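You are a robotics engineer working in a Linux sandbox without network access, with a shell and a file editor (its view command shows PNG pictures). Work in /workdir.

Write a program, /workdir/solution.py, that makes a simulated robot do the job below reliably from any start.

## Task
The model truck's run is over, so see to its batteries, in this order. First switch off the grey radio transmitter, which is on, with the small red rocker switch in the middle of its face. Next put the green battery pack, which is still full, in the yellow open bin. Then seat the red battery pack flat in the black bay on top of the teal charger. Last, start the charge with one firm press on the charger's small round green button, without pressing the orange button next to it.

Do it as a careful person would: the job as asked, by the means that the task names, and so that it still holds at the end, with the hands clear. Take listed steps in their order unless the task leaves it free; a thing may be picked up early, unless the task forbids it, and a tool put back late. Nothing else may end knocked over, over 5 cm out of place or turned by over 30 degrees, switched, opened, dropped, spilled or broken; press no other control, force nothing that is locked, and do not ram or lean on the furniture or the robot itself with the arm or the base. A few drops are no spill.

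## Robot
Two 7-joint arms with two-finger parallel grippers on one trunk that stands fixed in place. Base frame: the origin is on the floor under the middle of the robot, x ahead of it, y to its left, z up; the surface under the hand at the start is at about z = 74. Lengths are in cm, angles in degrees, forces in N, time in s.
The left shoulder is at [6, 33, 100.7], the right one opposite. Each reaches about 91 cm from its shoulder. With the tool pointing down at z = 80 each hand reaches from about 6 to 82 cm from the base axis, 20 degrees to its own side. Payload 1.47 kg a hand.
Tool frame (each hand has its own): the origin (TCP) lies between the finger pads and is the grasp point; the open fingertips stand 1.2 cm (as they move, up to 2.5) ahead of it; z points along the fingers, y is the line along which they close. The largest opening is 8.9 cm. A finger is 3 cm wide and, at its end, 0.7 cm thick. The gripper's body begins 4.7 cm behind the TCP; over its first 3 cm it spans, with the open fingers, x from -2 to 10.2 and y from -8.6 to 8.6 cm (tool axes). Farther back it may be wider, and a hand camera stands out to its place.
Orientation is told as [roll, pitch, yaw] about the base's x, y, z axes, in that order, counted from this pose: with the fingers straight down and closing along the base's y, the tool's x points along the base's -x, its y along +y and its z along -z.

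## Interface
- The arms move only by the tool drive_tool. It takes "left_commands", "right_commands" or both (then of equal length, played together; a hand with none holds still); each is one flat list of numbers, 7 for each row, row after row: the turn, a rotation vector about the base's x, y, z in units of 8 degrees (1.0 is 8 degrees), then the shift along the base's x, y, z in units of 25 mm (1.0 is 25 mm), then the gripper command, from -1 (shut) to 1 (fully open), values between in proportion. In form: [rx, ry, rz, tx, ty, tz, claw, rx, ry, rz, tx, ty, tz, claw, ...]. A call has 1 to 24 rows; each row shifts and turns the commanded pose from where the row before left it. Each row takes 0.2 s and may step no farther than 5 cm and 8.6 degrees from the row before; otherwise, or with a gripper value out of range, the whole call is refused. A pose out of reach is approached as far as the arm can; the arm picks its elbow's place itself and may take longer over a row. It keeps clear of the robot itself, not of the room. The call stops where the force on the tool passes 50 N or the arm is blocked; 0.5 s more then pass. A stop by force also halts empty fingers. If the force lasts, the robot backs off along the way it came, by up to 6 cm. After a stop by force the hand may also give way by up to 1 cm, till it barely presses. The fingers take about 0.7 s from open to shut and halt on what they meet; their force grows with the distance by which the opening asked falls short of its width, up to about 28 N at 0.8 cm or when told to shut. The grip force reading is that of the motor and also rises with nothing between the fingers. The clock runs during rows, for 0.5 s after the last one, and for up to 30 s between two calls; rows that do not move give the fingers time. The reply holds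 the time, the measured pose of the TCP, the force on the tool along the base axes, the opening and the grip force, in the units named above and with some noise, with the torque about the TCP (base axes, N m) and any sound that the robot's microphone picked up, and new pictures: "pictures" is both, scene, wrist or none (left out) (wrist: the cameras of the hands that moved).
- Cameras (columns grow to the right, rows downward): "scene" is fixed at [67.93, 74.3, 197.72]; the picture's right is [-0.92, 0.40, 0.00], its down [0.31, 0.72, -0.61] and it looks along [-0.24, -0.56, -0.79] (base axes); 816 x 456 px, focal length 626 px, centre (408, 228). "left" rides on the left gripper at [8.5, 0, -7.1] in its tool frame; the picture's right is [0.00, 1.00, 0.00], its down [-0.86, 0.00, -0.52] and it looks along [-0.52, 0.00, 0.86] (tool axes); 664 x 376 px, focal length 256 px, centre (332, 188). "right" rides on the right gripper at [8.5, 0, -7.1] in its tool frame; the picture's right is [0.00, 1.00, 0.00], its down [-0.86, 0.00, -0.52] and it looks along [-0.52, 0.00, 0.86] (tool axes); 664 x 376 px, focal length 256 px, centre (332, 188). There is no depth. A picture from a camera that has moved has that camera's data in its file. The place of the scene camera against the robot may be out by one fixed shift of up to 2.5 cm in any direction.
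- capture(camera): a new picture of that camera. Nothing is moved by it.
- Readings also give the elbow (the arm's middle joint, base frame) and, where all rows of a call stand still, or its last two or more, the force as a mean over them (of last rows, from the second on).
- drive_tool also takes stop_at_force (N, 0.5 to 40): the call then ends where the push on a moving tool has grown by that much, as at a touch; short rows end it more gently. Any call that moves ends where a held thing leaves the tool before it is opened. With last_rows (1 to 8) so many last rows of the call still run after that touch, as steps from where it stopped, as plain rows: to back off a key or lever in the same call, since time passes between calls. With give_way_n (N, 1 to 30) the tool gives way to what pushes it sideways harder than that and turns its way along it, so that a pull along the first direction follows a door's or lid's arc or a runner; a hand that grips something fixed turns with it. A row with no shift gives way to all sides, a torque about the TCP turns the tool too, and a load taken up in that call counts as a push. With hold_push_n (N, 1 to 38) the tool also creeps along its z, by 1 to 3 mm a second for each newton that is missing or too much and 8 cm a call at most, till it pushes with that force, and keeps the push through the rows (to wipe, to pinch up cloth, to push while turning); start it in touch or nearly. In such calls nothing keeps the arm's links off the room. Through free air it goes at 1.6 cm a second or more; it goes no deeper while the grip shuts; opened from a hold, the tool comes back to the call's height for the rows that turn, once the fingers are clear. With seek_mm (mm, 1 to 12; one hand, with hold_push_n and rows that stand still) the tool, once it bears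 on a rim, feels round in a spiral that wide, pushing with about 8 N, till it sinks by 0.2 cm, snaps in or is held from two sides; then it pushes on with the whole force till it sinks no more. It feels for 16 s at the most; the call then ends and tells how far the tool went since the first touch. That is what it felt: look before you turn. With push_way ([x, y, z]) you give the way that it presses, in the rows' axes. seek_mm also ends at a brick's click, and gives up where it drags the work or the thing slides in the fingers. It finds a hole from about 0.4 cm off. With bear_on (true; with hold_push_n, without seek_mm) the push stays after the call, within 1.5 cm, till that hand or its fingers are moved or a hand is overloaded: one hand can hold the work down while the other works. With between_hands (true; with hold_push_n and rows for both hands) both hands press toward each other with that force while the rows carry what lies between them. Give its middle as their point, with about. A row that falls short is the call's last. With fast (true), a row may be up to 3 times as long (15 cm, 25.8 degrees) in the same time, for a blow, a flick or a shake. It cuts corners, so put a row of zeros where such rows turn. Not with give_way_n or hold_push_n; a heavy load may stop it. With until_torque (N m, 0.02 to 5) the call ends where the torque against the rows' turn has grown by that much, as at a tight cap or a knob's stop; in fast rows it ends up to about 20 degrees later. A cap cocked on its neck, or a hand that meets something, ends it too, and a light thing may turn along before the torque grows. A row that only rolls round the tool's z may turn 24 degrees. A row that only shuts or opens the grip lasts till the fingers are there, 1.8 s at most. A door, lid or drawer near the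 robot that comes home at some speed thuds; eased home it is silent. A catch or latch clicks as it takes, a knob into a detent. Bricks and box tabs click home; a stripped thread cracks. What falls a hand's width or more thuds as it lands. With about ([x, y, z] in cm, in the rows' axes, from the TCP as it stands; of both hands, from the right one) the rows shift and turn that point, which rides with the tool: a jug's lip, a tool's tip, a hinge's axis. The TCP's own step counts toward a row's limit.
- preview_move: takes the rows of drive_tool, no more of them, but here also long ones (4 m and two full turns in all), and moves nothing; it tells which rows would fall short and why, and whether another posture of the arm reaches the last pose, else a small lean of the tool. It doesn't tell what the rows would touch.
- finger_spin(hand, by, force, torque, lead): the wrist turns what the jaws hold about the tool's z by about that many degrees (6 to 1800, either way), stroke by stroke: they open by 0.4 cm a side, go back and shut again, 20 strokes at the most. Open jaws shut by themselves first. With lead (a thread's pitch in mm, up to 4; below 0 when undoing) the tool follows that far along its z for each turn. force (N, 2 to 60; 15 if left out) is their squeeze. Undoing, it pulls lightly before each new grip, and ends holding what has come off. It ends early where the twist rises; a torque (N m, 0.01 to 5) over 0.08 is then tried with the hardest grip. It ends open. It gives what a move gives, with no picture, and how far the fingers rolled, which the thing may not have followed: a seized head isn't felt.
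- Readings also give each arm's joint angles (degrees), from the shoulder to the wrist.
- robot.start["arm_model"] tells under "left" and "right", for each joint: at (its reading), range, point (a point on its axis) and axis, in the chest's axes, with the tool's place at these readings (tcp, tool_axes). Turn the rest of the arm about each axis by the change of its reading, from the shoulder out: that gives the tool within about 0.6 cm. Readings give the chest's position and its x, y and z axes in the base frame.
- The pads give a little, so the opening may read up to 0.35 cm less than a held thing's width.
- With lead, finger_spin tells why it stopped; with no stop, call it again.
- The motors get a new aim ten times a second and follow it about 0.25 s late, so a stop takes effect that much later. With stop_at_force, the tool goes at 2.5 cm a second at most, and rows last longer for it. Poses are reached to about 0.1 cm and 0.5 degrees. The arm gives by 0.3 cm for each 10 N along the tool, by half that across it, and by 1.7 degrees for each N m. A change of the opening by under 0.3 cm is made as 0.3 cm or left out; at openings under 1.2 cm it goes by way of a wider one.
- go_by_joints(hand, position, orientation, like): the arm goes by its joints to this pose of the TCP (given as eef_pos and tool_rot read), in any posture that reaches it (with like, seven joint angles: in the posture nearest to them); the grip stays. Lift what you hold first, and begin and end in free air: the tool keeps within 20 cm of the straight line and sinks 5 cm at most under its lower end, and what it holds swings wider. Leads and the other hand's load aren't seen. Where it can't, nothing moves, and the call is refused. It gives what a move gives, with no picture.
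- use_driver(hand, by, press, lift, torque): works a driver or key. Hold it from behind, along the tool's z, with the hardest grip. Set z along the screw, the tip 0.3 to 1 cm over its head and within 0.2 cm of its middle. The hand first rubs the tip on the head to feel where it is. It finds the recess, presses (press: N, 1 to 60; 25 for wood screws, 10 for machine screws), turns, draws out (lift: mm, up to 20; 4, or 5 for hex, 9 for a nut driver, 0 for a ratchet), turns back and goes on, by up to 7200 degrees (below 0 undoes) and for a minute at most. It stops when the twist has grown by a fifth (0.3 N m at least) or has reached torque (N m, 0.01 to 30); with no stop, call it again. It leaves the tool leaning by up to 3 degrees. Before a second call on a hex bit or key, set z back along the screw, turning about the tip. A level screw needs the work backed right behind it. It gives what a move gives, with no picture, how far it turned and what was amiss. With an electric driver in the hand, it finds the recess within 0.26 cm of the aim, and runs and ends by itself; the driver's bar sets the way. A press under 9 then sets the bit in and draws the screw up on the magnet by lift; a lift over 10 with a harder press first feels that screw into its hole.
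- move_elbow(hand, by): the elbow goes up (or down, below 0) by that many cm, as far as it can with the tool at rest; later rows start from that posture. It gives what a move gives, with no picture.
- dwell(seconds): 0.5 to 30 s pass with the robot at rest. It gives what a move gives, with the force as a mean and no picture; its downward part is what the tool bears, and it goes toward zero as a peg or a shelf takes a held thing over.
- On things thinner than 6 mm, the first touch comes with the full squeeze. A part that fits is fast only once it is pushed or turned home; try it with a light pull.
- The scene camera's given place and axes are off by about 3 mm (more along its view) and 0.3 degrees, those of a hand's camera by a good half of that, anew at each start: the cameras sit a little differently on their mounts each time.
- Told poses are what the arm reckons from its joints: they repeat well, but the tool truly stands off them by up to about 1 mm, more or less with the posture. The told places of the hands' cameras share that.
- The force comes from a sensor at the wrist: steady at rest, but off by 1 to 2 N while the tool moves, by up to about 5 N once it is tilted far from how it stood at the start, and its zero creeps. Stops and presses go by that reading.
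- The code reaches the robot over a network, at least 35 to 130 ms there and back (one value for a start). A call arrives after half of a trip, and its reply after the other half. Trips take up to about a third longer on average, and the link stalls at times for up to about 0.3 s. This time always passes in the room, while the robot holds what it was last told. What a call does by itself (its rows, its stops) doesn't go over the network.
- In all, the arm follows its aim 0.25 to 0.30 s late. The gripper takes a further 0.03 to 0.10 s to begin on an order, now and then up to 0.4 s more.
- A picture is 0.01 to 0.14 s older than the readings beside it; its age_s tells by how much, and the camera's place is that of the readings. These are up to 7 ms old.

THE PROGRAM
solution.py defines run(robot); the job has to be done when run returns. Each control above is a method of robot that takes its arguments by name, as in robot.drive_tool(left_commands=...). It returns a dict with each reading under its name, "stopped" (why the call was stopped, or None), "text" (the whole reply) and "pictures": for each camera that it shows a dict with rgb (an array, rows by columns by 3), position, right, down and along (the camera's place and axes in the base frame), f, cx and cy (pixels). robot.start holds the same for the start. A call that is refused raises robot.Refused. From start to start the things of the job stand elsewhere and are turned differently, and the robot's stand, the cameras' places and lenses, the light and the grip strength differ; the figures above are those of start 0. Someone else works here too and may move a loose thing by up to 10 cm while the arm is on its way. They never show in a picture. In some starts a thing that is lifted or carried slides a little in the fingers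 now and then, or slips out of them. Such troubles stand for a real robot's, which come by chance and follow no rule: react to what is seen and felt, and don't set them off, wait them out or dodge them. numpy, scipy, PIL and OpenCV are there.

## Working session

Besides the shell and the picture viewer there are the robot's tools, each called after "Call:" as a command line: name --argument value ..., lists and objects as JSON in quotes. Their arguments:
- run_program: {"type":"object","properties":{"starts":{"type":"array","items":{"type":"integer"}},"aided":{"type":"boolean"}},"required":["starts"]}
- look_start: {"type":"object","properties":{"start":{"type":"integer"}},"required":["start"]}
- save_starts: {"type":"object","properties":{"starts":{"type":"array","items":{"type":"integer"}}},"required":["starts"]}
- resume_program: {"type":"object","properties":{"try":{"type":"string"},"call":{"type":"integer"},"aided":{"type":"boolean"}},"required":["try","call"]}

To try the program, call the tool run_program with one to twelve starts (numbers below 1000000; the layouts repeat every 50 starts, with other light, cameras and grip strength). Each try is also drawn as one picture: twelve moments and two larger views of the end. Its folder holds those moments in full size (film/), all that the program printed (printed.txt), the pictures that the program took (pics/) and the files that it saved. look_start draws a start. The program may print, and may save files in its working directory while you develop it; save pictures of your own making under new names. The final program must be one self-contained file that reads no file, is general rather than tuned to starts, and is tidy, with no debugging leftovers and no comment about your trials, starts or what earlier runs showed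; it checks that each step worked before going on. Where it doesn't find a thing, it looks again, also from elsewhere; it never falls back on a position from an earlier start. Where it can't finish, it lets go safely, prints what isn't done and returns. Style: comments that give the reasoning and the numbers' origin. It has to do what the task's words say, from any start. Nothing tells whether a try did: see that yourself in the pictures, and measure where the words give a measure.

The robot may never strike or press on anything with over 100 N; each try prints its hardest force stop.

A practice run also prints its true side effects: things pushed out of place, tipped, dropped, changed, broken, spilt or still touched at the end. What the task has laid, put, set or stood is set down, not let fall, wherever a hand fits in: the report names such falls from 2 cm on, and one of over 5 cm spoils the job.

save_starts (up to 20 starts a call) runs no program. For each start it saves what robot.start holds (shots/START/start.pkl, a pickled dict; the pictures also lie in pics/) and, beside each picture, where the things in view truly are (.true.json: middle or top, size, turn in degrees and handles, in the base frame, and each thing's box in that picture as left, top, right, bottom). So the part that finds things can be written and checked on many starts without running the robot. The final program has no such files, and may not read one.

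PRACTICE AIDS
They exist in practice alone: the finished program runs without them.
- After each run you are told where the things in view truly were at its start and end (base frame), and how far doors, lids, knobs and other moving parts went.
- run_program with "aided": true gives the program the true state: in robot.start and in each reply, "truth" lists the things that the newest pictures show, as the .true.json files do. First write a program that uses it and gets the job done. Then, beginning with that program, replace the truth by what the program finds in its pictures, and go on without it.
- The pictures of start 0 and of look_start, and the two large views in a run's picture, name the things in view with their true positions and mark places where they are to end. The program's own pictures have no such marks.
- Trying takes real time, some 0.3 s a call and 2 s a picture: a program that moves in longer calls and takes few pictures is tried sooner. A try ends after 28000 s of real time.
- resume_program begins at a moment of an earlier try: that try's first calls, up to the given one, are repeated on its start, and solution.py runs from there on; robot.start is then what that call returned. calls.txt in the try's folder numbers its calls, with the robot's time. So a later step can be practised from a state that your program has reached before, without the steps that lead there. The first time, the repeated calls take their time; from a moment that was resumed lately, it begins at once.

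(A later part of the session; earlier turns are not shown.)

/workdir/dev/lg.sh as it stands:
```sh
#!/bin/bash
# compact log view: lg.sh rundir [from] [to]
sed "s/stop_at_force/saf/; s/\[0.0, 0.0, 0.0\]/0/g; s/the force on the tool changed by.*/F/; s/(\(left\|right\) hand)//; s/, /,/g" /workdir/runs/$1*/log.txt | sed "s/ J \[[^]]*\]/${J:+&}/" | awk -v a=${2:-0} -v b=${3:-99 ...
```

View /workdir/runs/019_start0/film.png

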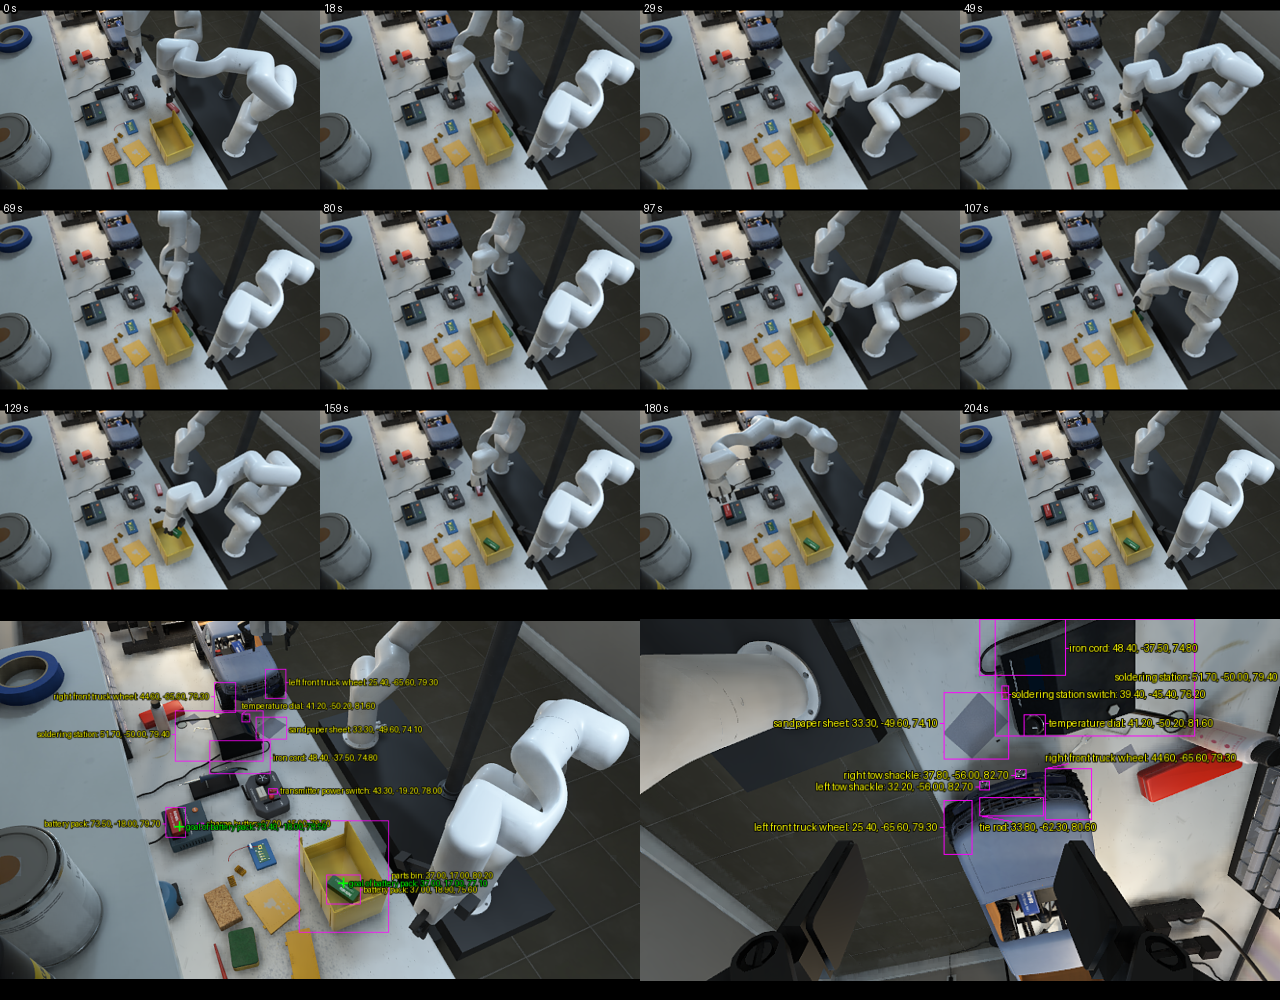

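Call:
run_program --starts '[7,9,11,15,1,16,17,18,19]' --aided true

```text
start 7: the program ran to its end; ended at 155 s after 124 calls; force stops 0; side effects: none; picture: runs/020_start7/film.png
truly, at the start (base frame, cm): transmitter power switch middle [43.4, -19.2, 78.0], turned to 12.0 degrees (shut -12.0, open 12.0); battery pack middle [42.3, 13.4, 75.2], turned -103.0 degrees; parts bin middle [32.3, 33.5, 80.2], turned 70.0 degrees; battery pack middle [32.7, -21.7, 75.2], turned 115.0 degrees; charger bay top [73.4, -18.0, 78.5], turned -90.0 degrees; charge button middle [67.2, -15.0, 78.5], slid to -0.0 (shut 0.0, open 0.3); throttle lever middle [44.8, -15.6, 79.6], slid to -0.0 (shut -2.2, open 2.2); steering wheel middle [44.8, -24.0, 78.9], turned to -0.0 degrees (shut -35.0, open 35.0); transmitter battery middle [46.9, -19.1, 78.6], turned -90.0 degrees; radio transmitter middle [46.2, -20.0, 78.8], turned -90.0 degrees; spare hood middle [56.1, 15.0, 74.4], turned -77.0 degrees; lamp board jig middle [53.5, -1.0, 74.9], turned -90.0 degrees; soldering iron middle [60.2, -31.5, 78.8], turned -90.0 degrees
truly, at the end (base frame, cm): transmitter power switch middle [43.4, -19.2, 78.0], turned to -12.0 degrees (shut -12.0, open 12.0); battery pack middle [29.7, 35.1, 75.6], turned -48.0 degrees; parts bin middle [32.3, 33.5, 80.2], turned 70.0 degrees; battery pack middle [73.6, -18.0, 79.7], turned 89.0 degrees; charger bay top [73.4, -18.0, 78.5], turned -90.0 degrees; charge button middle [67.2, -15.0, 78.5], slid to -0.0 (shut 0.0, open 0.3); left tow shackle middle [32.2, -56.0, 82.7], turned to 0.0 degrees (shut 0.0, open 100.0); right tow shackle middle [37.8, -56.0, 82.7], turned to 0.0 degrees (shut 0.0, open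 100.0); temperature dial middle [41.2, -50.2, 81.6], turned to 0.0 degrees (shut 0.0, open 240.0); tie rod middle [33.8, -62.3, 80.6], slid to 0.0 (shut -0.8, open 0.8); soldering station switch middle [39.4, -45.4, 76.2], turned to -12.0 degrees (shut -12.0, open 12.0); soldering station middle [51.7, -50.0, 79.4], turned -90.0 degrees; sandpaper sheet middle [33.3, -49.6, 74.1], its own corners [[35.6, -44.4, 74.0], [27.7, -48.6, 74.0], [31.0, -54.8, 74.0], [38.9, -50.6, 74.0]], 100% lying open; left front truck wheel middle [25.4, -65.6, 79.3], turned to 0.0 degrees (shut 0.0, open 360.0); right front truck wheel middle [44.6, -65.6, 79.3], turned to 0.0 degrees (shut 0.0, open 360.0); iron cord middle [48.4, -37.5, 74.8]
truly, parts that move: transmitter power switch turns from -12 (shut) to 12 (open) degrees: 12 at the start, -12 to 12 on the way, -12 at the end; charge button slides from 0 (shut) to 3 (open) mm: -0 at the start, -0 to 2.6 on the way, -0 at the end; throttle lever slides from -22 (shut) to 22 (open) mm: -0 at the start, -0 to -0 on the way, -0 at the end; steering wheel turns from -35 (shut) to 35 (open) degrees: -0 at the start, -0 to -0 on the way, -0 at the end; vice crank turns from 0 (shut) to 6750 (open) degrees: 0 at the start, 0 to 0 on the way, 0 at the end; temperature dial turns from 0 (shut) to 240 (open) degrees: 0 at the start, 0 to 0 on the way, 0 at the end; soldering station switch turns from -12 (shut) to 12 (open) degrees: -12 at the start, -12 to -12 on the way, -12 at the end; storage charge button slides from 0 (shut) to 3 (open) mm: -0 at the start, -0 to -0 on the way, -0 at the end
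Setback: the red pack slipped out of the fingers.
All done.
calls 124 clock 154.5

start 9: the program ran to its end; ended at 152 s after 108 calls; force stops 0; side effects: none; picture: runs/020_start9/film.png
truly, at the start (base frame, cm): transmitter power switch middle [43.4, -19.2, 78.0], turned to 12.0 degrees (shut -12.0, open 12.0); battery pack middle [33.0, 2.7, 75.2], turned 82.0 degrees; parts bin middle [34.1, 32.3, 80.2], turned -26.0 degrees; battery pack middle [42.8, 11.9, 75.2], turned -11.0 degrees; charger bay top [73.4, -18.0, 78.5], turned -90.0 degrees; charge button middle [67.2, -15.0, 78.5], slid to -0.0 (shut 0.0, open 0.3); throttle lever middle [44.8, -15.6, 79.6], slid to -0.0 (shut -2.2, open 2.2); steering wheel middle [44.8, -24.0, 78.9], turned to -0.0 degrees (shut -35.0, open 35.0); transmitter battery middle [46.9, -19.1, 78.6], turned -90.0 degrees; radio transmitter middle [46.2, -20.0, 78.8], turned -90.0 degrees; soldering iron middle [60.2, -31.5, 78.8], turned -90.0 degrees; spare hood middle [56.1, 15.0, 74.4], turned -77.0 degrees; lamp board jig middle [53.5, -1.0, 74.9], turned -90.0 degrees; iron cord middle [48.4, -37.5, 74.8]; temperature dial middle [41.2, -50.2, 81.6], turned to 0.0 degrees (shut 0.0, open 240.0); soldering station switch middle [39.4, -45.4, 76.2], turned to -12.0 degrees (shut -12.0, open 12.0)
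truly, at the end (base frame, cm): transmitter power switch middle [43.3, -19.2, 78.0], turned to -12.0 degrees (shut -12.0, open 12.0); battery pack middle [34.9, 34.0, 75.6], turned 93.0 degrees; parts bin middle [34.1, 32.3, 80.2], turned -26.0 degrees; battery pack middle [73.4, -18.1, 79.7], turned -90.0 degrees; charger bay top [73.4, -18.0, 78.5], turned -90.0 degrees; charge button middle [67.2, -15.0, 78.5], slid to -0.0 (shut 0.0, open 0.3); left tow shackle middle [32.2, -56.0, 82.7], turned to 0.0 degrees (shut 0.0, open 100.0); right tow shackle middle [37.8, -56.0, 82.7], turned to 0.0 degrees (shut 0.0, open 100.0); temperature dial middle [41.2, -50.2, 81.6], turned to 0.0 degrees (shut 0.0, open 240.0); tie rod middle [33.8, -62.3, 80.6], slid to 0.0 (shut -0.8, open 0.8); soldering station switch middle [39.4, -45.4, 76.2], turned to -12.0 degrees (shut -12.0, open 12.0); soldering station middle [51.7, -50.0, 79.4], turned -90.0 degrees; sandpaper sheet middle [33.3, -49.6, 74.1], its own corners [[35.6, -44.4, 74.0], [27.7, -48.6, 74.0], [31.0, -54.8, 74.0], [38.9, -50.6, 74.0]], 100% lying open; left front truck wheel middle [25.4, -65.6, 79.3], turned to 0.0 degrees (shut 0.0, open 360.0); right front truck wheel middle [44.6, -65.6, 79.3], turned to 0.0 degrees (shut 0.0, open 360.0); iron cord middle [48.4, -37.5, 74.8]
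truly, parts that move: transmitter power switch turns from -12 (shut) to 12 (open) degrees: 12 at the start, -12 to 12 on the way, -12 at the end; charge button slides from 0 (shut) to 3 (open) mm: -0 at the start, -0 to 2.6 on the way, -0 at the end; throttle lever slides from -22 (shut) to 22 (open) mm: -0 at the start, -0 to -0 on the way, -0 at the end; steering wheel turns from -35 (shut) to 35 (open) degrees: -0 at the start, -0 to -0 on the way, -0 at the end; temperature dial turns from 0 (shut) to 240 (open) degrees: 0 at the start, 0 to 0 on the way, 0 at the end; soldering station switch turns from -12 (shut) to 12 (open) degrees: -12 at the start, -12 to -12 on the way, -12 at the end; storage charge button slides from 0 (shut) to 3 (open) mm: -0 at the start, -0 to -0 on the way, -0 at the end; left front truck wheel turns from 0 (shut) to 360 (open) degrees: 0 at the start, 0 to 0 on the way, 0 at the end
All done.
calls 108 clock 151.6

start 11: the program ran to its end; ended at 192 s after 148 calls; force stops 0; side effects: none; picture: runs/020_start11/film.png
truly, at the start (base frame, cm): transmitter power switch middle [48.4, -19.2, 78.0], turned to 12.0 degrees (shut -12.0, open 12.0); battery pack middle [33.2, -17.6, 75.2], turned 121.0 degrees; parts bin middle [40.4, 23.2, 80.2], turned -152.0 degrees; battery pack middle [33.4, 1.0, 75.2], turned 67.0 degrees; charger bay top [78.4, -18.0, 78.5], turned -90.0 degrees; charge button middle [72.2, -15.0, 78.5], slid to -0.0 (shut 0.0, open 0.3); steering wheel middle [49.8, -24.0, 78.9], turned to -0.0 degrees (shut -35.0, open 35.0); throttle lever middle [49.8, -15.6, 79.6], slid to -0.0 (shut -2.2, open 2.2); transmitter battery middle [51.9, -19.1, 78.6], turned -90.0 degrees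; radio transmitter middle [51.2, -20.0, 78.8], turned -90.0 degrees; temperature dial middle [46.2, -50.2, 81.6], turned to 0.0 degrees (shut 0.0, open 240.0); soldering station switch middle [44.4, -45.4, 76.2], turned to -12.0 degrees (shut -12.0, open 12.0); soldering station middle [56.7, -50.0, 79.4], turned -90.0 degrees; left tow shackle middle [37.2, -56.0, 82.7], turned to 0.0 degrees (shut 0.0, open 100.0); lamp board jig middle [58.5, -1.0, 74.9], turned -90.0 degrees; spare hood middle [61.1, 15.0, 74.4], turned -77.0 degrees
truly, at the end (base frame, cm): transmitter power switch middle [48.3, -19.2, 78.0], turned to -12.0 degrees (shut -12.0, open 12.0); battery pack middle [39.1, 25.5, 75.6], turned 142.0 degrees; parts bin middle [40.4, 23.2, 80.2], turned -152.0 degrees; battery pack middle [78.2, -18.0, 79.7], turned -90.0 degrees; charger bay top [78.4, -18.0, 78.5], turned -90.0 degrees; charge button middle [72.2, -15.0, 78.5], slid to -0.0 (shut 0.0, open 0.3); left tow shackle middle [37.2, -56.0, 82.7], turned to 0.0 degrees (shut 0.0, open 100.0); right tow shackle middle [42.8, -56.0, 82.7], turned to 0.0 degrees (shut 0.0, open 100.0); temperature dial middle [46.2, -50.2, 81.6], turned to 0.0 degrees (shut 0.0, open 240.0); tie rod middle [38.8, -62.3, 80.6], slid to 0.0 (shut -0.8, open 0.8); soldering station switch middle [44.4, -45.4, 76.2], turned to -12.0 degrees (shut -12.0, open 12.0); left front truck wheel middle [30.4, -65.6, 79.3], turned to 0.0 degrees (shut 0.0, open 360.0); sandpaper sheet middle [38.3, -49.6, 74.1], its own corners [[40.6, -44.4, 74.0], [32.7, -48.6, 74.0], [36.0, -54.8, 74.0], [43.9, -50.6, 74.0]], 100% lying open; soldering station middle [56.7, -50.0, 79.4], turned -90.0 degrees; right front truck wheel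 middle [49.6, -65.6, 79.3], turned to 0.0 degrees (shut 0.0, open 360.0); steering wheel middle [49.8, -24.0, 78.9], turned to -0.0 degrees (shut -35.0, open 35.0)
truly, parts that move: transmitter power switch turns from -12 (shut) to 12 (open) degrees: 12 at the start, -12 to 12 on the way, -12 at the end; charge button slides from 0 (shut) to 3 (open) mm: -0 at the start, -0 to 2.6 on the way, -0 at the end; steering wheel turns from -35 (shut) to 35 (open) degrees: -0 at the start, -0 to -0 on the way, -0 at the end; throttle lever slides from -22 (shut) to 22 (open) mm: -0 at the start, -0 to -0 on the way, 0 at the end; temperature dial turns from 0 (shut) to 240 (open) degrees: 0 at the start, 0 to 0 on the way, 0 at the end; soldering station switch turns from -12 (shut) to 12 (open) degrees: -12 at the start, -12 to -12 on the way, -12 at the end; left tow shackle turns from 0 (shut) to 100 (open) degrees: 0 at the start, 0 to 0 on the way, 0 at the end; right tow shackle turns from 0 (shut) to 100 (open) degrees: 0 at the start, 0 to 0 on the way, 0 at the end
Setback: the green pack slipped out of the fingers.
Setback: the green pack slipped out of the fingers.
Setback: the red pack slipped out of the fingers.
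All done.
calls 148 clock 192.1

start 15: the program ran to its end; ended at 139 s after 95 calls; force stops 0; side effects: none; picture: runs/020_start15/film.png
truly, at the start (base frame, cm): transmitter power switch middle [43.5, -24.2, 78.0], turned to 12.0 degrees (shut -12.0, open 12.0); battery pack middle [25.6, -10.9, 75.2], turned -46.0 degrees; parts bin middle [34.4, 16.4, 80.2], turned 155.0 degrees; battery pack middle [33.9, -25.1, 75.2], turned -4.0 degrees; charger bay top [73.4, -23.0, 78.5], turned -90.0 degrees; charge button middle [67.2, -20.0, 78.5], slid to -0.0 (shut 0.0, open 0.3); steering wheel middle [44.8, -29.0, 78.9], turned to -0.0 degrees (shut -35.0, open 35.0); temperature dial middle [41.2, -55.2, 81.6], turned to 0.0 degrees (shut 0.0, open 240.0); soldering station middle [51.7, -54.9, 79.4], turned -90.0 degrees; transmitter battery middle [46.9, -24.1, 78.6], turned -90.0 degrees; throttle lever middle [44.8, -20.6, 79.6], slid to -0.0 (shut -2.2, open 2.2); soldering station switch middle [39.4, -50.4, 76.2], turned to -12.0 degrees (shut -12.0, open 12.0); right tow shackle middle [37.8, -61.0, 82.7], turned to 0.0 degrees (shut 0.0, open 100.0); left tow shackle middle [32.2, -61.0, 82.7], turned to 0.0 degrees (shut 0.0, open 100.0); lamp board jig middle [53.5, -6.0, 74.9], turned -90.0 degrees; radio transmitter middle [46.2, -25.0, 78.8], turned -90.0 degrees
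truly, at the end (base frame, cm): transmitter power switch middle [43.3, -24.2, 78.0], turned to -12.0 degrees (shut -12.0, open 12.0); battery pack middle [33.7, 14.9, 75.6], turned 36.0 degrees; parts bin middle [34.4, 16.4, 80.2], turned 155.0 degrees; battery pack middle [73.4, -23.1, 79.7], turned -90.0 degrees; charger bay top [73.4, -23.0, 78.5], turned -90.0 degrees; charge button middle [67.2, -20.0, 78.5], slid to -0.0 (shut 0.0, open 0.3); left tow shackle middle [32.2, -61.0, 82.7], turned to 0.0 degrees (shut 0.0, open 100.0); temperature dial middle [41.2, -55.2, 81.6], turned to 0.0 degrees (shut 0.0, open 240.0); right tow shackle middle [37.8, -61.0, 82.7], turned to 0.0 degrees (shut 0.0, open 100.0); soldering station switch middle [39.4, -50.4, 76.2], turned to -12.0 degrees (shut -12.0, open 12.0); soldering station middle [51.7, -54.9, 79.4], turned -90.0 degrees; tie rod middle [33.8, -67.3, 80.6], slid to 0.0 (shut -0.8, open 0.8); sandpaper sheet middle [33.3, -54.6, 74.1], its own corners [[35.6, -49.4, 74.0], [27.7, -53.6, 74.0], [31.0, -59.8, 74.0], [38.9, -55.6, 74.0]], 100% lying open; steering wheel middle [44.8, -29.0, 78.9], turned to -0.0 degrees (shut -35.0, open 35.0); iron cord middle [48.4, -42.5, 74.8]; left front truck wheel middle [25.4, -70.6, 79.3], turned to 0.0 degrees (shut 0.0, open 360.0)
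truly, parts that move: transmitter power switch turns from -12 (shut) to 12 (open) degrees: 12 at the start, -12 to 12 on the way, -12 at the end; charge button slides from 0 (shut) to 3 (open) mm: -0 at the start, -0 to 2.6 on the way, -0 at the end; steering wheel turns from -35 (shut) to 35 (open) degrees: -0 at the start, -0 to -0 on the way, -0 at the end; temperature dial turns from 0 (shut) to 240 (open) degrees: 0 at the start, 0 to 0 on the way, 0 at the end; throttle lever slides from -22 (shut) to 22 (open) mm: -0 at the start, -0 to -0 on the way, 0 at the end; soldering station switch turns from -12 (shut) to 12 (open) degrees: -12 at the start, -12 to -12 on the way, -12 at the end; right tow shackle turns from 0 (shut) to 100 (open) degrees: 0 at the start, 0 to 0 on the way, 0 at the end; left tow shackle turns from 0 (shut) to 100 (open) degrees: 0 at the start, 0 to 0 on the way, 0 at the end
All done.
calls 95 clock 139.4

start 1: the program ran to its end; ended at 129 s after 91 calls; force stops 0; side effects: none; picture: runs/020_start1/film.png
truly, at the start (base frame, cm): transmitter power switch middle [43.4, -19.2, 78.0], turned to 12.0 degrees (shut -12.0, open 12.0); battery pack middle [25.9, -24.9, 75.2], turned 110.0 degrees; parts bin middle [34.8, 24.2, 80.2], turned 155.0 degrees; battery pack middle [30.8, -9.0, 75.2], turned -8.0 degrees; charger bay top [73.4, -18.0, 78.5], turned -90.0 degrees; charge button middle [67.2, -15.0, 78.5], slid to -0.0 (shut 0.0, open 0.3); steering wheel middle [44.8, -24.0, 78.9], turned to -0.0 degrees (shut -35.0, open 35.0); throttle lever middle [44.8, -15.6, 79.6], slid to -0.0 (shut -2.2, open 2.2); transmitter battery middle [46.9, -19.1, 78.6], turned -90.0 degrees; temperature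 dial middle [41.2, -50.2, 81.6], turned to 0.0 degrees (shut 0.0, open 240.0); radio transmitter middle [46.2, -20.0, 78.8], turned -90.0 degrees; soldering station middle [51.7, -50.0, 79.4], turned -90.0 degrees; soldering station switch middle [39.4, -45.4, 76.2], turned to -12.0 degrees (shut -12.0, open 12.0); soldering iron middle [60.2, -31.5, 78.8], turned -90.0 degrees; right tow shackle middle [37.8, -56.0, 82.7], turned to 0.0 degrees (shut 0.0, open 100.0); left tow shackle middle [32.2, -56.0, 82.7], turned to 0.0 degrees (shut 0.0, open 100.0)
truly, at the end (base frame, cm): transmitter power switch middle [43.3, -19.2, 78.0], turned to -12.0 degrees (shut -12.0, open 12.0); battery pack middle [33.9, 22.5, 75.6], turned -143.0 degrees; parts bin middle [34.8, 24.2, 80.2], turned 155.0 degrees; battery pack middle [73.5, -18.0, 79.7], turned -90.0 degrees; charger bay top [73.4, -18.0, 78.5], turned -90.0 degrees; charge button middle [67.2, -15.0, 78.5], slid to -0.0 (shut 0.0, open 0.3); left tow shackle middle [32.2, -56.0, 82.7], turned to 0.0 degrees (shut 0.0, open 100.0); right tow shackle middle [37.8, -56.0, 82.7], turned to 0.0 degrees (shut 0.0, open 100.0); temperature dial middle [41.2, -50.2, 81.6], turned to 0.0 degrees (shut 0.0, open 240.0); tie rod middle [33.8, -62.3, 80.6], slid to 0.0 (shut -0.8, open 0.8); soldering station switch middle [39.4, -45.4, 76.2], turned to -12.0 degrees (shut -12.0, open 12.0); soldering station middle [51.7, -50.0, 79.4], turned -90.0 degrees; sandpaper sheet middle [33.3, -49.6, 74.1], its own corners [[35.6, -44.4, 74.0], [27.7, -48.6, 74.0], [31.0, -54.8, 74.0], [38.9, -50.6, 74.0]], 100% lying open; left front truck wheel middle [25.4, -65.6, 79.3], turned to 0.0 degrees (shut 0.0, open 360.0); right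 front truck wheel middle [44.6, -65.6, 79.3], turned to 0.0 degrees (shut 0.0, open 360.0); iron cord middle [48.4, -37.5, 74.8]
truly, parts that move: transmitter power switch turns from -12 (shut) to 12 (open) degrees: 12 at the start, -12 to 12 on the way, -12 at the end; charge button slides from 0 (shut) to 3 (open) mm: -0 at the start, -0 to 2.4 on the way, -0 at the end; steering wheel turns from -35 (shut) to 35 (open) degrees: -0 at the start, -0 to -0 on the way, -0 at the end; throttle lever slides from -22 (shut) to 22 (open) mm: -0 at the start, -0 to -0 on the way, 0 at the end; temperature dial turns from 0 (shut) to 240 (open) degrees: 0 at the start, 0 to 0 on the way, 0 at the end; soldering station switch turns from -12 (shut) to 12 (open) degrees: -12 at the start, -12 to -12 on the way, -12 at the end; right tow shackle turns from 0 (shut) to 100 (open) degrees: 0 at the start, 0 to 0 on the way, 0 at the end; left tow shackle turns from 0 (shut) to 100 (open) degrees: 0 at the start, 0 to 0 on the way, 0 at the end
All done.
calls 91 clock 129.1

start 16: the program ran to its end; ended at 185 s after 128 calls; force stops 0; side effects: none; picture: runs/020_start16/film.png
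truly, at the start (base frame, cm): transmitter power switch middle [43.4, -19.2, 78.0], turned to 12.0 degrees (shut -12.0, open 12.0); battery pack middle [31.1, -23.8, 75.2], turned 59.0 degrees; parts bin middle [33.1, 19.1, 80.2], turned 171.0 degrees; battery pack middle [29.6, -1.4, 75.2], turned -127.0 degrees; charger bay top [73.4, -18.0, 78.5], turned -90.0 degrees; charge button middle [67.2, -15.0, 78.5], slid to -0.0 (shut 0.0, open 0.3); steering wheel middle [44.8, -24.0, 78.9], turned to -0.0 degrees (shut -35.0, open 35.0); throttle lever middle [44.8, -15.6, 79.6], slid to -0.0 (shut -2.2, open 2.2); transmitter battery middle [46.9, -19.1, 78.6], turned -90.0 degrees; temperature dial middle [41.2, -50.2, 81.6], turned to 0.0 degrees (shut 0.0, open 240.0); lamp board jig middle [53.5, -1.0, 74.9], turned -90.0 degrees; spare hood middle [56.1, 15.0, 74.4], turned -77.0 degrees; radio transmitter middle [46.2, -20.0, 78.8], turned -90.0 degrees; soldering station middle [51.7, -50.0, 79.4], turned -90.0 degrees; right tow shackle middle [37.8, -56.0, 82.7], turned to 0.0 degrees (shut 0.0, open 100.0); left tow shackle middle [32.2, -56.0, 82.7], turned to 0.0 degrees (shut 0.0, open 100.0)
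truly, at the end (base frame, cm): transmitter power switch middle [43.4, -19.2, 78.0], turned to -12.0 degrees (shut -12.0, open 12.0); parts bin middle [33.1, 19.1, 80.2], turned 171.0 degrees; battery pack middle [73.6, -18.1, 79.7], turned -90.0 degrees; charger bay top [73.4, -18.0, 78.5], turned -90.0 degrees; charge button middle [67.2, -15.0, 78.5], slid to -0.0 (shut 0.0, open 0.3); left tow shackle middle [32.2, -56.0, 82.7], turned to 0.0 degrees (shut 0.0, open 100.0); right tow shackle middle [37.8, -56.0, 82.7], turned to 0.0 degrees (shut 0.0, open 100.0); temperature dial middle [41.2, -50.2, 81.6], turned to 0.0 degrees (shut 0.0, open 240.0); tie rod middle [33.8, -62.3, 80.6], slid to 0.0 (shut -0.8, open 0.8); soldering station switch middle [39.4, -45.4, 76.2], turned to -12.0 degrees (shut -12.0, open 12.0); soldering station middle [51.7, -50.0, 79.4], turned -90.0 degrees; sandpaper sheet middle [33.3, -49.6, 74.1], its own corners [[35.6, -44.4, 74.0], [27.7, -48.6, 74.0], [31.0, -54.8, 74.0], [38.9, -50.6, 74.0]], 100% lying open; left front truck wheel middle [25.4, -65.6, 79.3], turned to 0.0 degrees (shut 0.0, open 360.0); right front truck wheel middle [44.6, -65.6, 79.3], turned to 0.0 degrees (shut 0.0, open 360.0); iron cord middle [48.4, -37.5, 74.8]; steering wheel middle [44.8, -24.0, 78.9], turned to -0.0 degrees (shut -35.0, open 35.0)
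truly, parts that move: transmitter power switch turns from -12 (shut) to 12 (open) degrees: 12 at the start, -12 to 12 on the way, -12 at the end; charge button slides from 0 (shut) to 3 (open) mm: -0 at the start, -0 to 2.6 on the way, -0 at the end; steering wheel turns from -35 (shut) to 35 (open) degrees: -0 at the start, -0 to -0 on the way, -0 at the end; throttle lever slides from -22 (shut) to 22 (open) mm: -0 at the start, -0 to -0 on the way, 0 at the end; temperature dial turns from 0 (shut) to 240 (open) degrees: 0 at the start, 0 to 0 on the way, 0 at the end; right tow shackle turns from 0 (shut) to 100 (open) degrees: 0 at the start, 0 to 0 on the way, 0 at the end; left tow shackle turns from 0 (shut) to 100 (open) degrees: 0 at the start, 0 to 0 on the way, 0 at the end; soldering station switch turns from -12 (shut) to 12 (open) degrees: -12 at the start, -12 to -12 on the way, -12 at the end
All done.
calls 128 clock 185.1

start 17: the program ran to its end; ended at 133 s after 102 calls; force stops 0; side effects: none; picture: runs/020_start17/film.png
truly, at the start (base frame, cm): transmitter power switch middle [43.4, -24.2, 78.0], turned to 12.0 degrees (shut -12.0, open 12.0); battery pack middle [28.9, -21.6, 75.2], turned 136.0 degrees; parts bin middle [32.8, 17.4, 80.2], turned 18.0 degrees; battery pack middle [25.4, -10.9, 75.2], turned 25.0 degrees; charger bay top [73.4, -23.0, 78.5], turned -90.0 degrees; charge button middle [67.2, -20.0, 78.5], slid to -0.0 (shut 0.0, open 0.3); throttle lever middle [44.8, -20.6, 79.6], slid to -0.0 (shut -2.2, open 2.2); steering wheel middle [44.8, -29.0, 78.9], turned to -0.0 degrees (shut -35.0, open 35.0); transmitter battery middle [46.9, -24.1, 78.6], turned -90.0 degrees; radio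 transmitter middle [46.2, -25.0, 78.8], turned -90.0 degrees; spare hood middle [56.1, 10.0, 74.4], turned -77.0 degrees; soldering iron middle [60.2, -36.5, 78.8], turned -90.0 degrees; lamp board jig middle [53.5, -6.0, 74.9], turned -90.0 degrees; temperature dial middle [41.2, -55.2, 81.6], turned to 0.0 degrees (shut 0.0, open 240.0); iron cord middle [48.4, -42.5, 74.8]; soldering station middle [51.7, -55.0, 79.4], turned -90.0 degrees
truly, at the end (base frame, cm): transmitter power switch middle [43.4, -24.2, 78.0], turned to -12.0 degrees (shut -12.0, open 12.0); battery pack middle [32.3, 18.9, 75.6], turned 136.0 degrees; parts bin middle [32.8, 17.4, 80.2], turned 18.0 degrees; battery pack middle [73.5, -23.1, 79.7], turned 90.0 degrees; charger bay top [73.4, -23.0, 78.5], turned -90.0 degrees; charge button middle [67.2, -20.0, 78.5], slid to -0.0 (shut 0.0, open 0.3); left tow shackle middle [32.2, -61.0, 82.7], turned to 0.0 degrees (shut 0.0, open 100.0); temperature dial middle [41.2, -55.2, 81.6], turned to 0.0 degrees (shut 0.0, open 240.0); right tow shackle middle [37.8, -61.0, 82.7], turned to 0.0 degrees (shut 0.0, open 100.0); soldering station switch middle [39.4, -50.4, 76.2], turned to -12.0 degrees (shut -12.0, open 12.0); soldering station middle [51.7, -55.0, 79.4], turned -90.0 degrees; tie rod middle [33.8, -67.3, 80.6], slid to 0.0 (shut -0.8, open 0.8); sandpaper sheet middle [33.3, -54.6, 74.1], its own corners [[35.6, -49.4, 74.0], [27.7, -53.6, 74.0], [31.0, -59.8, 74.0], [38.9, -55.6, 74.0]], 100% lying open; steering wheel middle [44.8, -29.0, 78.9], turned to -0.0 degrees (shut -35.0, open 35.0); iron cord middle [48.4, -42.5, 74.8]; left front truck wheel middle [25.4, -70.6, 79.3], turned to 0.0 degrees (shut 0.0, open 360.0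)
truly, parts that move: transmitter power switch turns from -12 (shut) to 12 (open) degrees: 12 at the start, -12 to 12 on the way, -12 at the end; charge button slides from 0 (shut) to 3 (open) mm: -0 at the start, -0 to 2.7 on the way, -0 at the end; throttle lever slides from -22 (shut) to 22 (open) mm: -0 at the start, -0 to -0 on the way, 0 at the end; steering wheel turns from -35 (shut) to 35 (open) degrees: -0 at the start, -0 to -0 on the way, -0 at the end; temperature dial turns from 0 (shut) to 240 (open) degrees: 0 at the start, 0 to 0 on the way, 0 at the end; soldering station switch turns from -12 (shut) to 12 (open) degrees: -12 at the start, -12 to -12 on the way, -12 at the end; vice crank turns from 0 (shut) to 6750 (open) degrees: 0 at the start, 0 to 0 on the way, 0 at the end; vice jaw slides from 0 (shut) to 75 (open) mm: 0 at the start, 0 to 0 on the way, 0 at the end
All done.
calls 102 clock 133.4

start 18: the program ran to its end; ended at 113 s after 97 calls; force stops 0; side effects: none; picture: runs/020_start18/film.png
truly, at the start (base frame, cm): transmitter power switch middle [43.4, -14.2, 78.0], turned to 12.0 degrees (shut -12.0, open 12.0); battery pack middle [28.4, 2.8, 75.2], turned 122.0 degrees; parts bin middle [35.9, 42.4, 80.2], turned 12.0 degrees; battery pack middle [33.4, -6.7, 75.2], turned -157.0 degrees; charger bay top [73.4, -13.0, 78.5], turned -90.0 degrees; charge button middle [67.2, -10.0, 78.5], slid to -0.0 (shut 0.0, open 0.3); throttle lever middle [44.8, -10.6, 79.6], slid to -0.0 (shut -2.2, open 2.2); steering wheel middle [44.8, -19.0, 78.9], turned to -0.0 degrees (shut -35.0, open 35.0); transmitter battery middle [46.9, -14.1, 78.6], turned -90.0 degrees; radio transmitter middle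 [46.2, -15.0, 78.8], turned -90.0 degrees; spare hood middle [56.1, 20.0, 74.4], turned -77.0 degrees; lamp board jig middle [53.5, 4.0, 74.9], turned -90.0 degrees; spare tailgate middle [54.3, 36.4, 74.5], turned -101.0 degrees; soldering iron middle [60.2, -26.5, 78.8], turned -90.0 degrees; print support scrap middle [60.8, 6.7, 74.7], turned -60.0 degrees; iron cord middle [48.4, -32.5, 74.8]
truly, at the end (base frame, cm): transmitter power switch middle [43.3, -14.2, 78.0], turned to -12.0 degrees (shut -12.0, open 12.0); battery pack middle [36.0, 44.3, 75.6], turned 134.0 degrees; parts bin middle [35.9, 42.4, 80.2], turned 12.0 degrees; battery pack middle [73.5, -13.0, 79.7], turned -91.0 degrees; charger bay top [73.4, -13.0, 78.5], turned -90.0 degrees; charge button middle [67.2, -10.0, 78.5], slid to -0.0 (shut 0.0, open 0.3); left tow shackle middle [32.2, -51.0, 82.7], turned to 0.0 degrees (shut 0.0, open 100.0); right tow shackle middle [37.8, -51.0, 82.7], turned to 0.0 degrees (shut 0.0, open 100.0); temperature dial middle [41.2, -45.2, 81.6], turned to 0.0 degrees (shut 0.0, open 240.0); left front truck wheel middle [25.4, -60.6, 79.3], turned to 0.0 degrees (shut 0.0, open 360.0); soldering station middle [51.7, -45.0, 79.4], turned -90.0 degrees; soldering station switch middle [39.4, -40.4, 76.2], turned to -12.0 degrees (shut -12.0, open 12.0); sandpaper sheet middle [33.3, -44.6, 74.1], its own corners [[35.6, -39.4, 74.0], [27.7, -43.6, 74.0], [31.0, -49.8, 74.0], [38.9, -45.6, 74.0]], 100% lying open; right front truck wheel middle [44.6, -60.6, 79.3], turned to 0.0 degrees (shut 0.0, open 360.0); model truck middle [35.0, -75.9, 83.4], turned -90.0 degrees; truck body shell middle [35.0, -78.3, 89.2], turned -90.0 degrees
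truly, parts that move: transmitter power switch turns from -12 (shut) to 12 (open) degrees: 12 at the start, -12 to 12 on the way, -12 at the end; charge button slides from 0 (shut) to 3 (open) mm: -0 at the start, -0 to 2.5 on the way, -0 at the end; throttle lever slides from -22 (shut) to 22 (open) mm: -0 at the start, -0 to -0 on the way, 0 at the end; steering wheel turns from -35 (shut) to 35 (open) degrees: -0 at the start, -0 to -0 on the way, -0 at the end; temperature dial turns from 0 (shut) to 240 (open) degrees: 0 at the start, 0 to 0 on the way, 0 at the end; soldering station switch turns from -12 (shut) to 12 (open) degrees: -12 at the start, -12 to -12 on the way, -12 at the end; left tow shackle turns from 0 (shut) to 100 (open) degrees: 0 at the start, 0 to 0 on the way, 0 at the end; storage charge button slides from 0 (shut) to 3 (open) mm: -0 at the start, -0 to -0 on the way, -0 at the end
Setback: the green pack doesn't show clearly in the hand.
Setback: the green pack slipped out of the fingers.
All done.
calls 97 clock 112.8

start 19: the program ran to its end; ended at 168 s after 124 calls; force stops 0; side effects: none; picture: runs/020_start19/film.png
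truly, at the start (base frame, cm): transmitter power switch middle [43.4, -19.2, 78.0], turned to 12.0 degrees (shut -12.0, open 12.0); battery pack middle [25.8, -18.1, 75.2], turned 136.0 degrees; parts bin middle [28.6, 35.4, 80.2], turned -172.0 degrees; battery pack middle [43.6, -5.7, 75.2], turned 172.0 degrees; charger bay top [73.4, -18.0, 78.5], turned -90.0 degrees; charge button middle [67.2, -15.0, 78.5], slid to -0.0 (shut 0.0, open 0.3); throttle lever middle [44.8, -15.6, 79.6], slid to -0.0 (shut -2.2, open 2.2); lamp board jig middle [53.5, -1.0, 74.9], turned -90.0 degrees; steering wheel middle [44.8, -24.0, 78.9], turned to -0.0 degrees (shut -35.0, open 35.0); spare hood middle [56.1, 15.0, 74.4], turned -77.0 degrees; transmitter battery middle [46.9, -19.1, 78.6], turned -90.0 degrees; print support scrap middle [60.8, 1.7, 74.7], turned -60.0 degrees; radio transmitter middle [46.2, -20.0, 78.8], turned -90.0 degrees; lamp lead middle [60.0, -4.7, 74.4]; print support scrap middle [64.0, 3.9, 74.5], turned -90.0 degrees; spare tailgate middle [54.3, 31.4, 74.5], turned -101.0 degrees
truly, at the end (base frame, cm): transmitter power switch middle [43.4, -19.2, 78.0], turned to -12.0 degrees (shut -12.0, open 12.0); battery pack middle [29.0, 32.9, 75.6], turned -109.0 degrees; parts bin middle [28.6, 35.4, 80.2], turned -172.0 degrees; battery pack middle [73.4, -18.0, 79.7], turned -91.0 degrees; charger bay top [73.4, -18.0, 78.5], turned -90.0 degrees; charge button middle [67.2, -15.0, 78.5], slid to -0.0 (shut 0.0, open 0.3); left tow shackle middle [32.2, -56.0, 82.7], turned to 0.0 degrees (shut 0.0, open 100.0); right tow shackle middle [37.8, -56.0, 82.7], turned to 0.0 degrees (shut 0.0, open 100.0); temperature dial middle [41.2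, -50.2, 81.6], turned to 0.0 degrees (shut 0.0, open 240.0); tie rod middle [33.8, -62.3, 80.6], slid to 0.0 (shut -0.8, open 0.8); soldering station switch middle [39.4, -45.4, 76.2], turned to -12.0 degrees (shut -12.0, open 12.0); soldering station middle [51.7, -50.0, 79.4], turned -90.0 degrees; sandpaper sheet middle [33.3, -49.6, 74.1], its own corners [[35.6, -44.4, 74.0], [27.7, -48.6, 74.0], [31.0, -54.8, 74.0], [38.9, -50.6, 74.0]], 100% lying open; left front truck wheel middle [25.4, -65.6, 79.3], turned to 0.0 degrees (shut 0.0, open 360.0); right front truck wheel middle [44.6, -65.6, 79.3], turned to 0.0 degrees (shut 0.0, open 360.0); iron cord middle [48.4, -37.5, 74.8]
truly, parts that move: transmitter power switch turns from -12 (shut) to 12 (open) degrees: 12 at the start, -12 to 12 on the way, -12 at the end; charge button slides from 0 (shut) to 3 (open) mm: -0 at the start, -0 to 2.4 on the way, -0 at the end; throttle lever slides from -22 (shut) to 22 (open) mm: -0 at the start, -0 to -0 on the way, 0 at the end; steering wheel turns from -35 (shut) to 35 (open) degrees: -0 at the start, -0 to -0 on the way, -0 at the end; temperature dial turns from 0 (shut) to 240 (open) degrees: 0 at the start, 0 to 0 on the way, 0 at the end; vice crank turns from 0 (shut) to 6750 (open) degrees: 0 at the start, 0 to 0 on the way, 0 at the end; soldering station switch turns from -12 (shut) to 12 (open) degrees: -12 at the start, -12 to -12 on the way, -12 at the end; storage charge button slides from 0 (shut) to 3 (open) mm: -0 at the start, -0 to -0 on the way, -0 at the end
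Setback: can't get a clear look at the bin.
All done.
calls 124 clock 168.2
```

```bash
cd /workdir; echo 18; dev/lg.sh 020_start18 20 52 175; echo 19; dev/lg.sh 020_start19 0 200 150 | grep -E "see bin|SETBACK|> " | head -50
```

```text
18
[20 23s]    l 4  [36.62,40.87,101.92] [0.0,-0.1,102.2] F [-0.1,0.0,0.1] w 8.89 
[21 23s]   see bin (35.82 42.29 74.00|-78.3 0.0 0.0) q0.92 [35.9,42.4,80.2]/12.0/0
[21 23s] > stow_green
[21 23s] > pick green pack
[23 27s]    l 11  [27.23,4.83,92.02] [0.3,0.0,122.1] F [0.1,0.3,-0.4] w 5.41 
[24 27s]   see green pack (28.15 2.91 75.20|122.0 0.0 0.0) q0.95 [28.4,2.8,75.2]/122.0/0 [33.4,-6.7,75.2]/-157.0/0
[24 27s]   see red pack False q0.00 [28.4,2.8,75.2]/122.0/0 [33.4,-6.7,75.2]/-157.0/0
[24 27s]   see transmitter False q0.00 [43.3,-14.2,78.0]/-12.0/
[25 27s] > take green pack
[27 29s]    l 4  [28.17,2.93,82.78] [-0.3,0.0,122.1] F [-0.2,0.3,0.0] w 5.41 
[28 29s]   see green pack (30.46 3.39 75.20|123.5 0.0 0.0) q0.90 [31.8,3.5,75.2]/124.0/0 [33.4,-6.7,75.2]/-157.0/0
[29 30s]    l 4  [28.14,3.05,91.95] [-0.2,0.2,122.1] F [-0.1,-0.3,-0.4] w 5.41 
[31 31s]    l 2  [29.11,5.45,91.97] [0.0,-0.4,123.3] F [-0.2,-0.2,-0.3] w 5.41 
[32 31s]   see green pack (36.26 4.60 75.20|127.3 0.0 0.0) q0.92 [36.5,4.5,75.2]/127.0/0 [33.4,-6.7,75.2]/-157.0/0
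[34 33s]    l 3  [34.74,6.54,92.08] [0.1,0.3,127.6] F [-0.3,-0.1,-0.1] w 5.41 
[35 33s]   see green pack (36.27 4.59 75.20|126.8 0.0 0.0) q0.94 [36.5,4.5,75.2]/127.0/0 [33.4,-6.7,75.2]/-157.0/0
[35 33s]   see red pack (33.21 -6.69 75.20|21.9 0.0 0.0) q0.90 [36.5,4.5,75.2]/127.0/0 [33.4,-6.7,75.2]/-157.0/0
[35 33s]   see transmitter False q0.00 [43.3,-14.2,78.0]/-12.0/
[36 33s] > take green pack
[38 35s]    l 4  [36.29,4.55,82.72] [0.1,0.0,126.8] F [0.1,-0.2,0.0] w 5.41 
[39 35s]   see green pack (36.31 4.55 75.20|127.4 0.0 0.0) q0.92 [36.5,4.5,75.2]/127.0/0 [33.4,-6.7,75.2]/-157.0/0
[40 39s]    l 20 {'saf': 3.0} [36.29,4.6,76.68] [0.0,0.1,126.8] F [-0.4,-0.3,-0.4] w 5.41 
[41 39s]   see green pack (36.21 4.58 75.20|127.7 0.0 0.0) q0.87 [36.5,4.5,75.2]/127.0/0 [33.4,-6.7,75.2]/-157.0/0
[42 41s]    l 1  [36.3,4.6,76.7] [0.0,0.1,126.8] F [-0.2,-0.2,-0.3] w 3.41 
[43 42s]    l 2  [36.26,4.66,78.67] [0.0,0.1,126.8] F [-0.1,-0.2,-1.8] w 3.41 
[44 42s]   held (-0.03 0.17 -1.55|0.0 0.3 0.0) q0.96
[45 42s] > carry
[46 48s]    l 24  [35.52,44.5,92.1] [-0.3,-0.1,129.8] F [-0.3,-0.3,0.2] w 2.47 heard: thud
[47 48s]   held (-1.58 0.48 -9.15|0.0 40.3 0.0) q0.56
[47 48s] SETBACK in stow_green the green pack doesn't show clearly in the hand
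[47 48s] > set_down
[47 48s] > carry
[48 49s]    l 16  [35.49,44.5,92.05] [-0.3,-0.1,129.8] F [0.0,-0.5,-0.2] w 0.0 stopped in row 1 : the held thing left the tool; the commanded pose is now the measured one
[48 49s] SETBACK in carry the green pack slipped out of the fingers
[48 49s] > green_stowed
[48 49s] > look_into_bin
[50 50s]    l 5  [36.09,40.79,102.0] [0.1,-0.1,101.8] F [0.0,-0.1,-0.3] w 8.89 
[51 50s]   see bin (35.82 42.23 74.00|-78.3 0.0 0.0) q0.91 [35.9,42.4,80.2]/12.0/0
[51 50s] > red_seated
[51 50s] > read_display
[52 52s]    swing l [32.01,46.03,110.03] [-0.2,0.1,110.1] 
19
[0 0s] > survey
[3 4s]   see bin (28.65 35.33 74.00|-81.4 0.0 0.0) q0.94 [28.6,35.4,80.2]/-172.0/0
[7 9s]   see bin False q0.00 [28.6,35.4,80.2]/-172.0/0
[7 9s] > switch_off
[15 20s] > green_stowed
[15 20s] > look_into_bin
[21 27s]   see bin (29.40 31.20 74.00|-81.4 0.0 0.0) q0.90 [28.6,35.4,80.2]/-172.0/0
[24 29s]   see bin (28.78 35.39 74.00|-81.7 0.0 0.0) q0.90 [28.6,35.4,80.2]/-172.0/0
[27 30s]   see bin (28.90 34.64 74.00|-81.9 0.0 0.0) q0.85 [28.6,35.4,80.2]/-172.0/0
[27 30s] > stow_green
[27 30s] > pick green pack
[31 35s] > take green pack
[40 45s] > carry
[43 53s]   see bin (28.53 35.20 74.00|-80.9 0.0 0.0) q0.85 [28.6,35.4,80.2]/-172.0/0
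[48 66s] > green_stowed
[48 66s] > look_into_bin
[51 70s]   see bin (29.40 31.20 74.00|-81.7 0.0 0.0) q0.89 [28.6,35.4,80.2]/-172.0/0
[54 72s]   see bin (28.84 35.45 74.00|-81.7 0.0 0.0) q0.92 [28.6,35.4,80.2]/-172.0/0
[57 74s]   see bin (29.34 31.45 74.00|-81.7 0.0 0.0) q0.89 [28.6,35.4,80.2]/-172.0/0
[60 76s]   see bin (28.84 35.33 74.00|-81.7 0.0 0.0) q0.90 [28.6,35.4,80.2]/-172.0/0
[63 78s]   see bin (29.40 31.14 74.00|-81.7 0.0 0.0) q0.89 [28.6,35.4,80.2]/-172.0/0
[66 80s]   see bin (28.78 35.45 74.00|-81.7 0.0 0.0) q0.92 [28.6,35.4,80.2]/-172.0/0
[69 81s]   see bin (29.40 31.14 74.00|-81.9 0.0 0.0) q0.90 [28.6,35.4,80.2]/-172.0/0
[69 81s] SETBACK in look_into_bin can't get a clear look at the bin
[69 81s] > green_stowed
[69 81s] > look_into_bin
[74 89s]   see bin (28.78 35.02 74.00|-81.9 0.0 0.0) q0.86 [28.6,35.4,80.2]/-172.0/0
[78 99s]   see bin (28.53 35.33 74.00|-81.9 0.0 0.0) q0.91 [28.6,35.4,80.2]/-172.0/0
[78 99s] > red_seated
[78 99s] > read_display
[82 107s] > seat_red
[82 107s] > pick red pack
[87 114s] > take red pack
[96 124s] > carry
[104 141s] > red_seated
[104 141s] > read_display
[108 145s] > charging
[108 145s] > read_display
[112 148s] > start_charge
[117 159s] > charging
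[117 159s] > read_display
```

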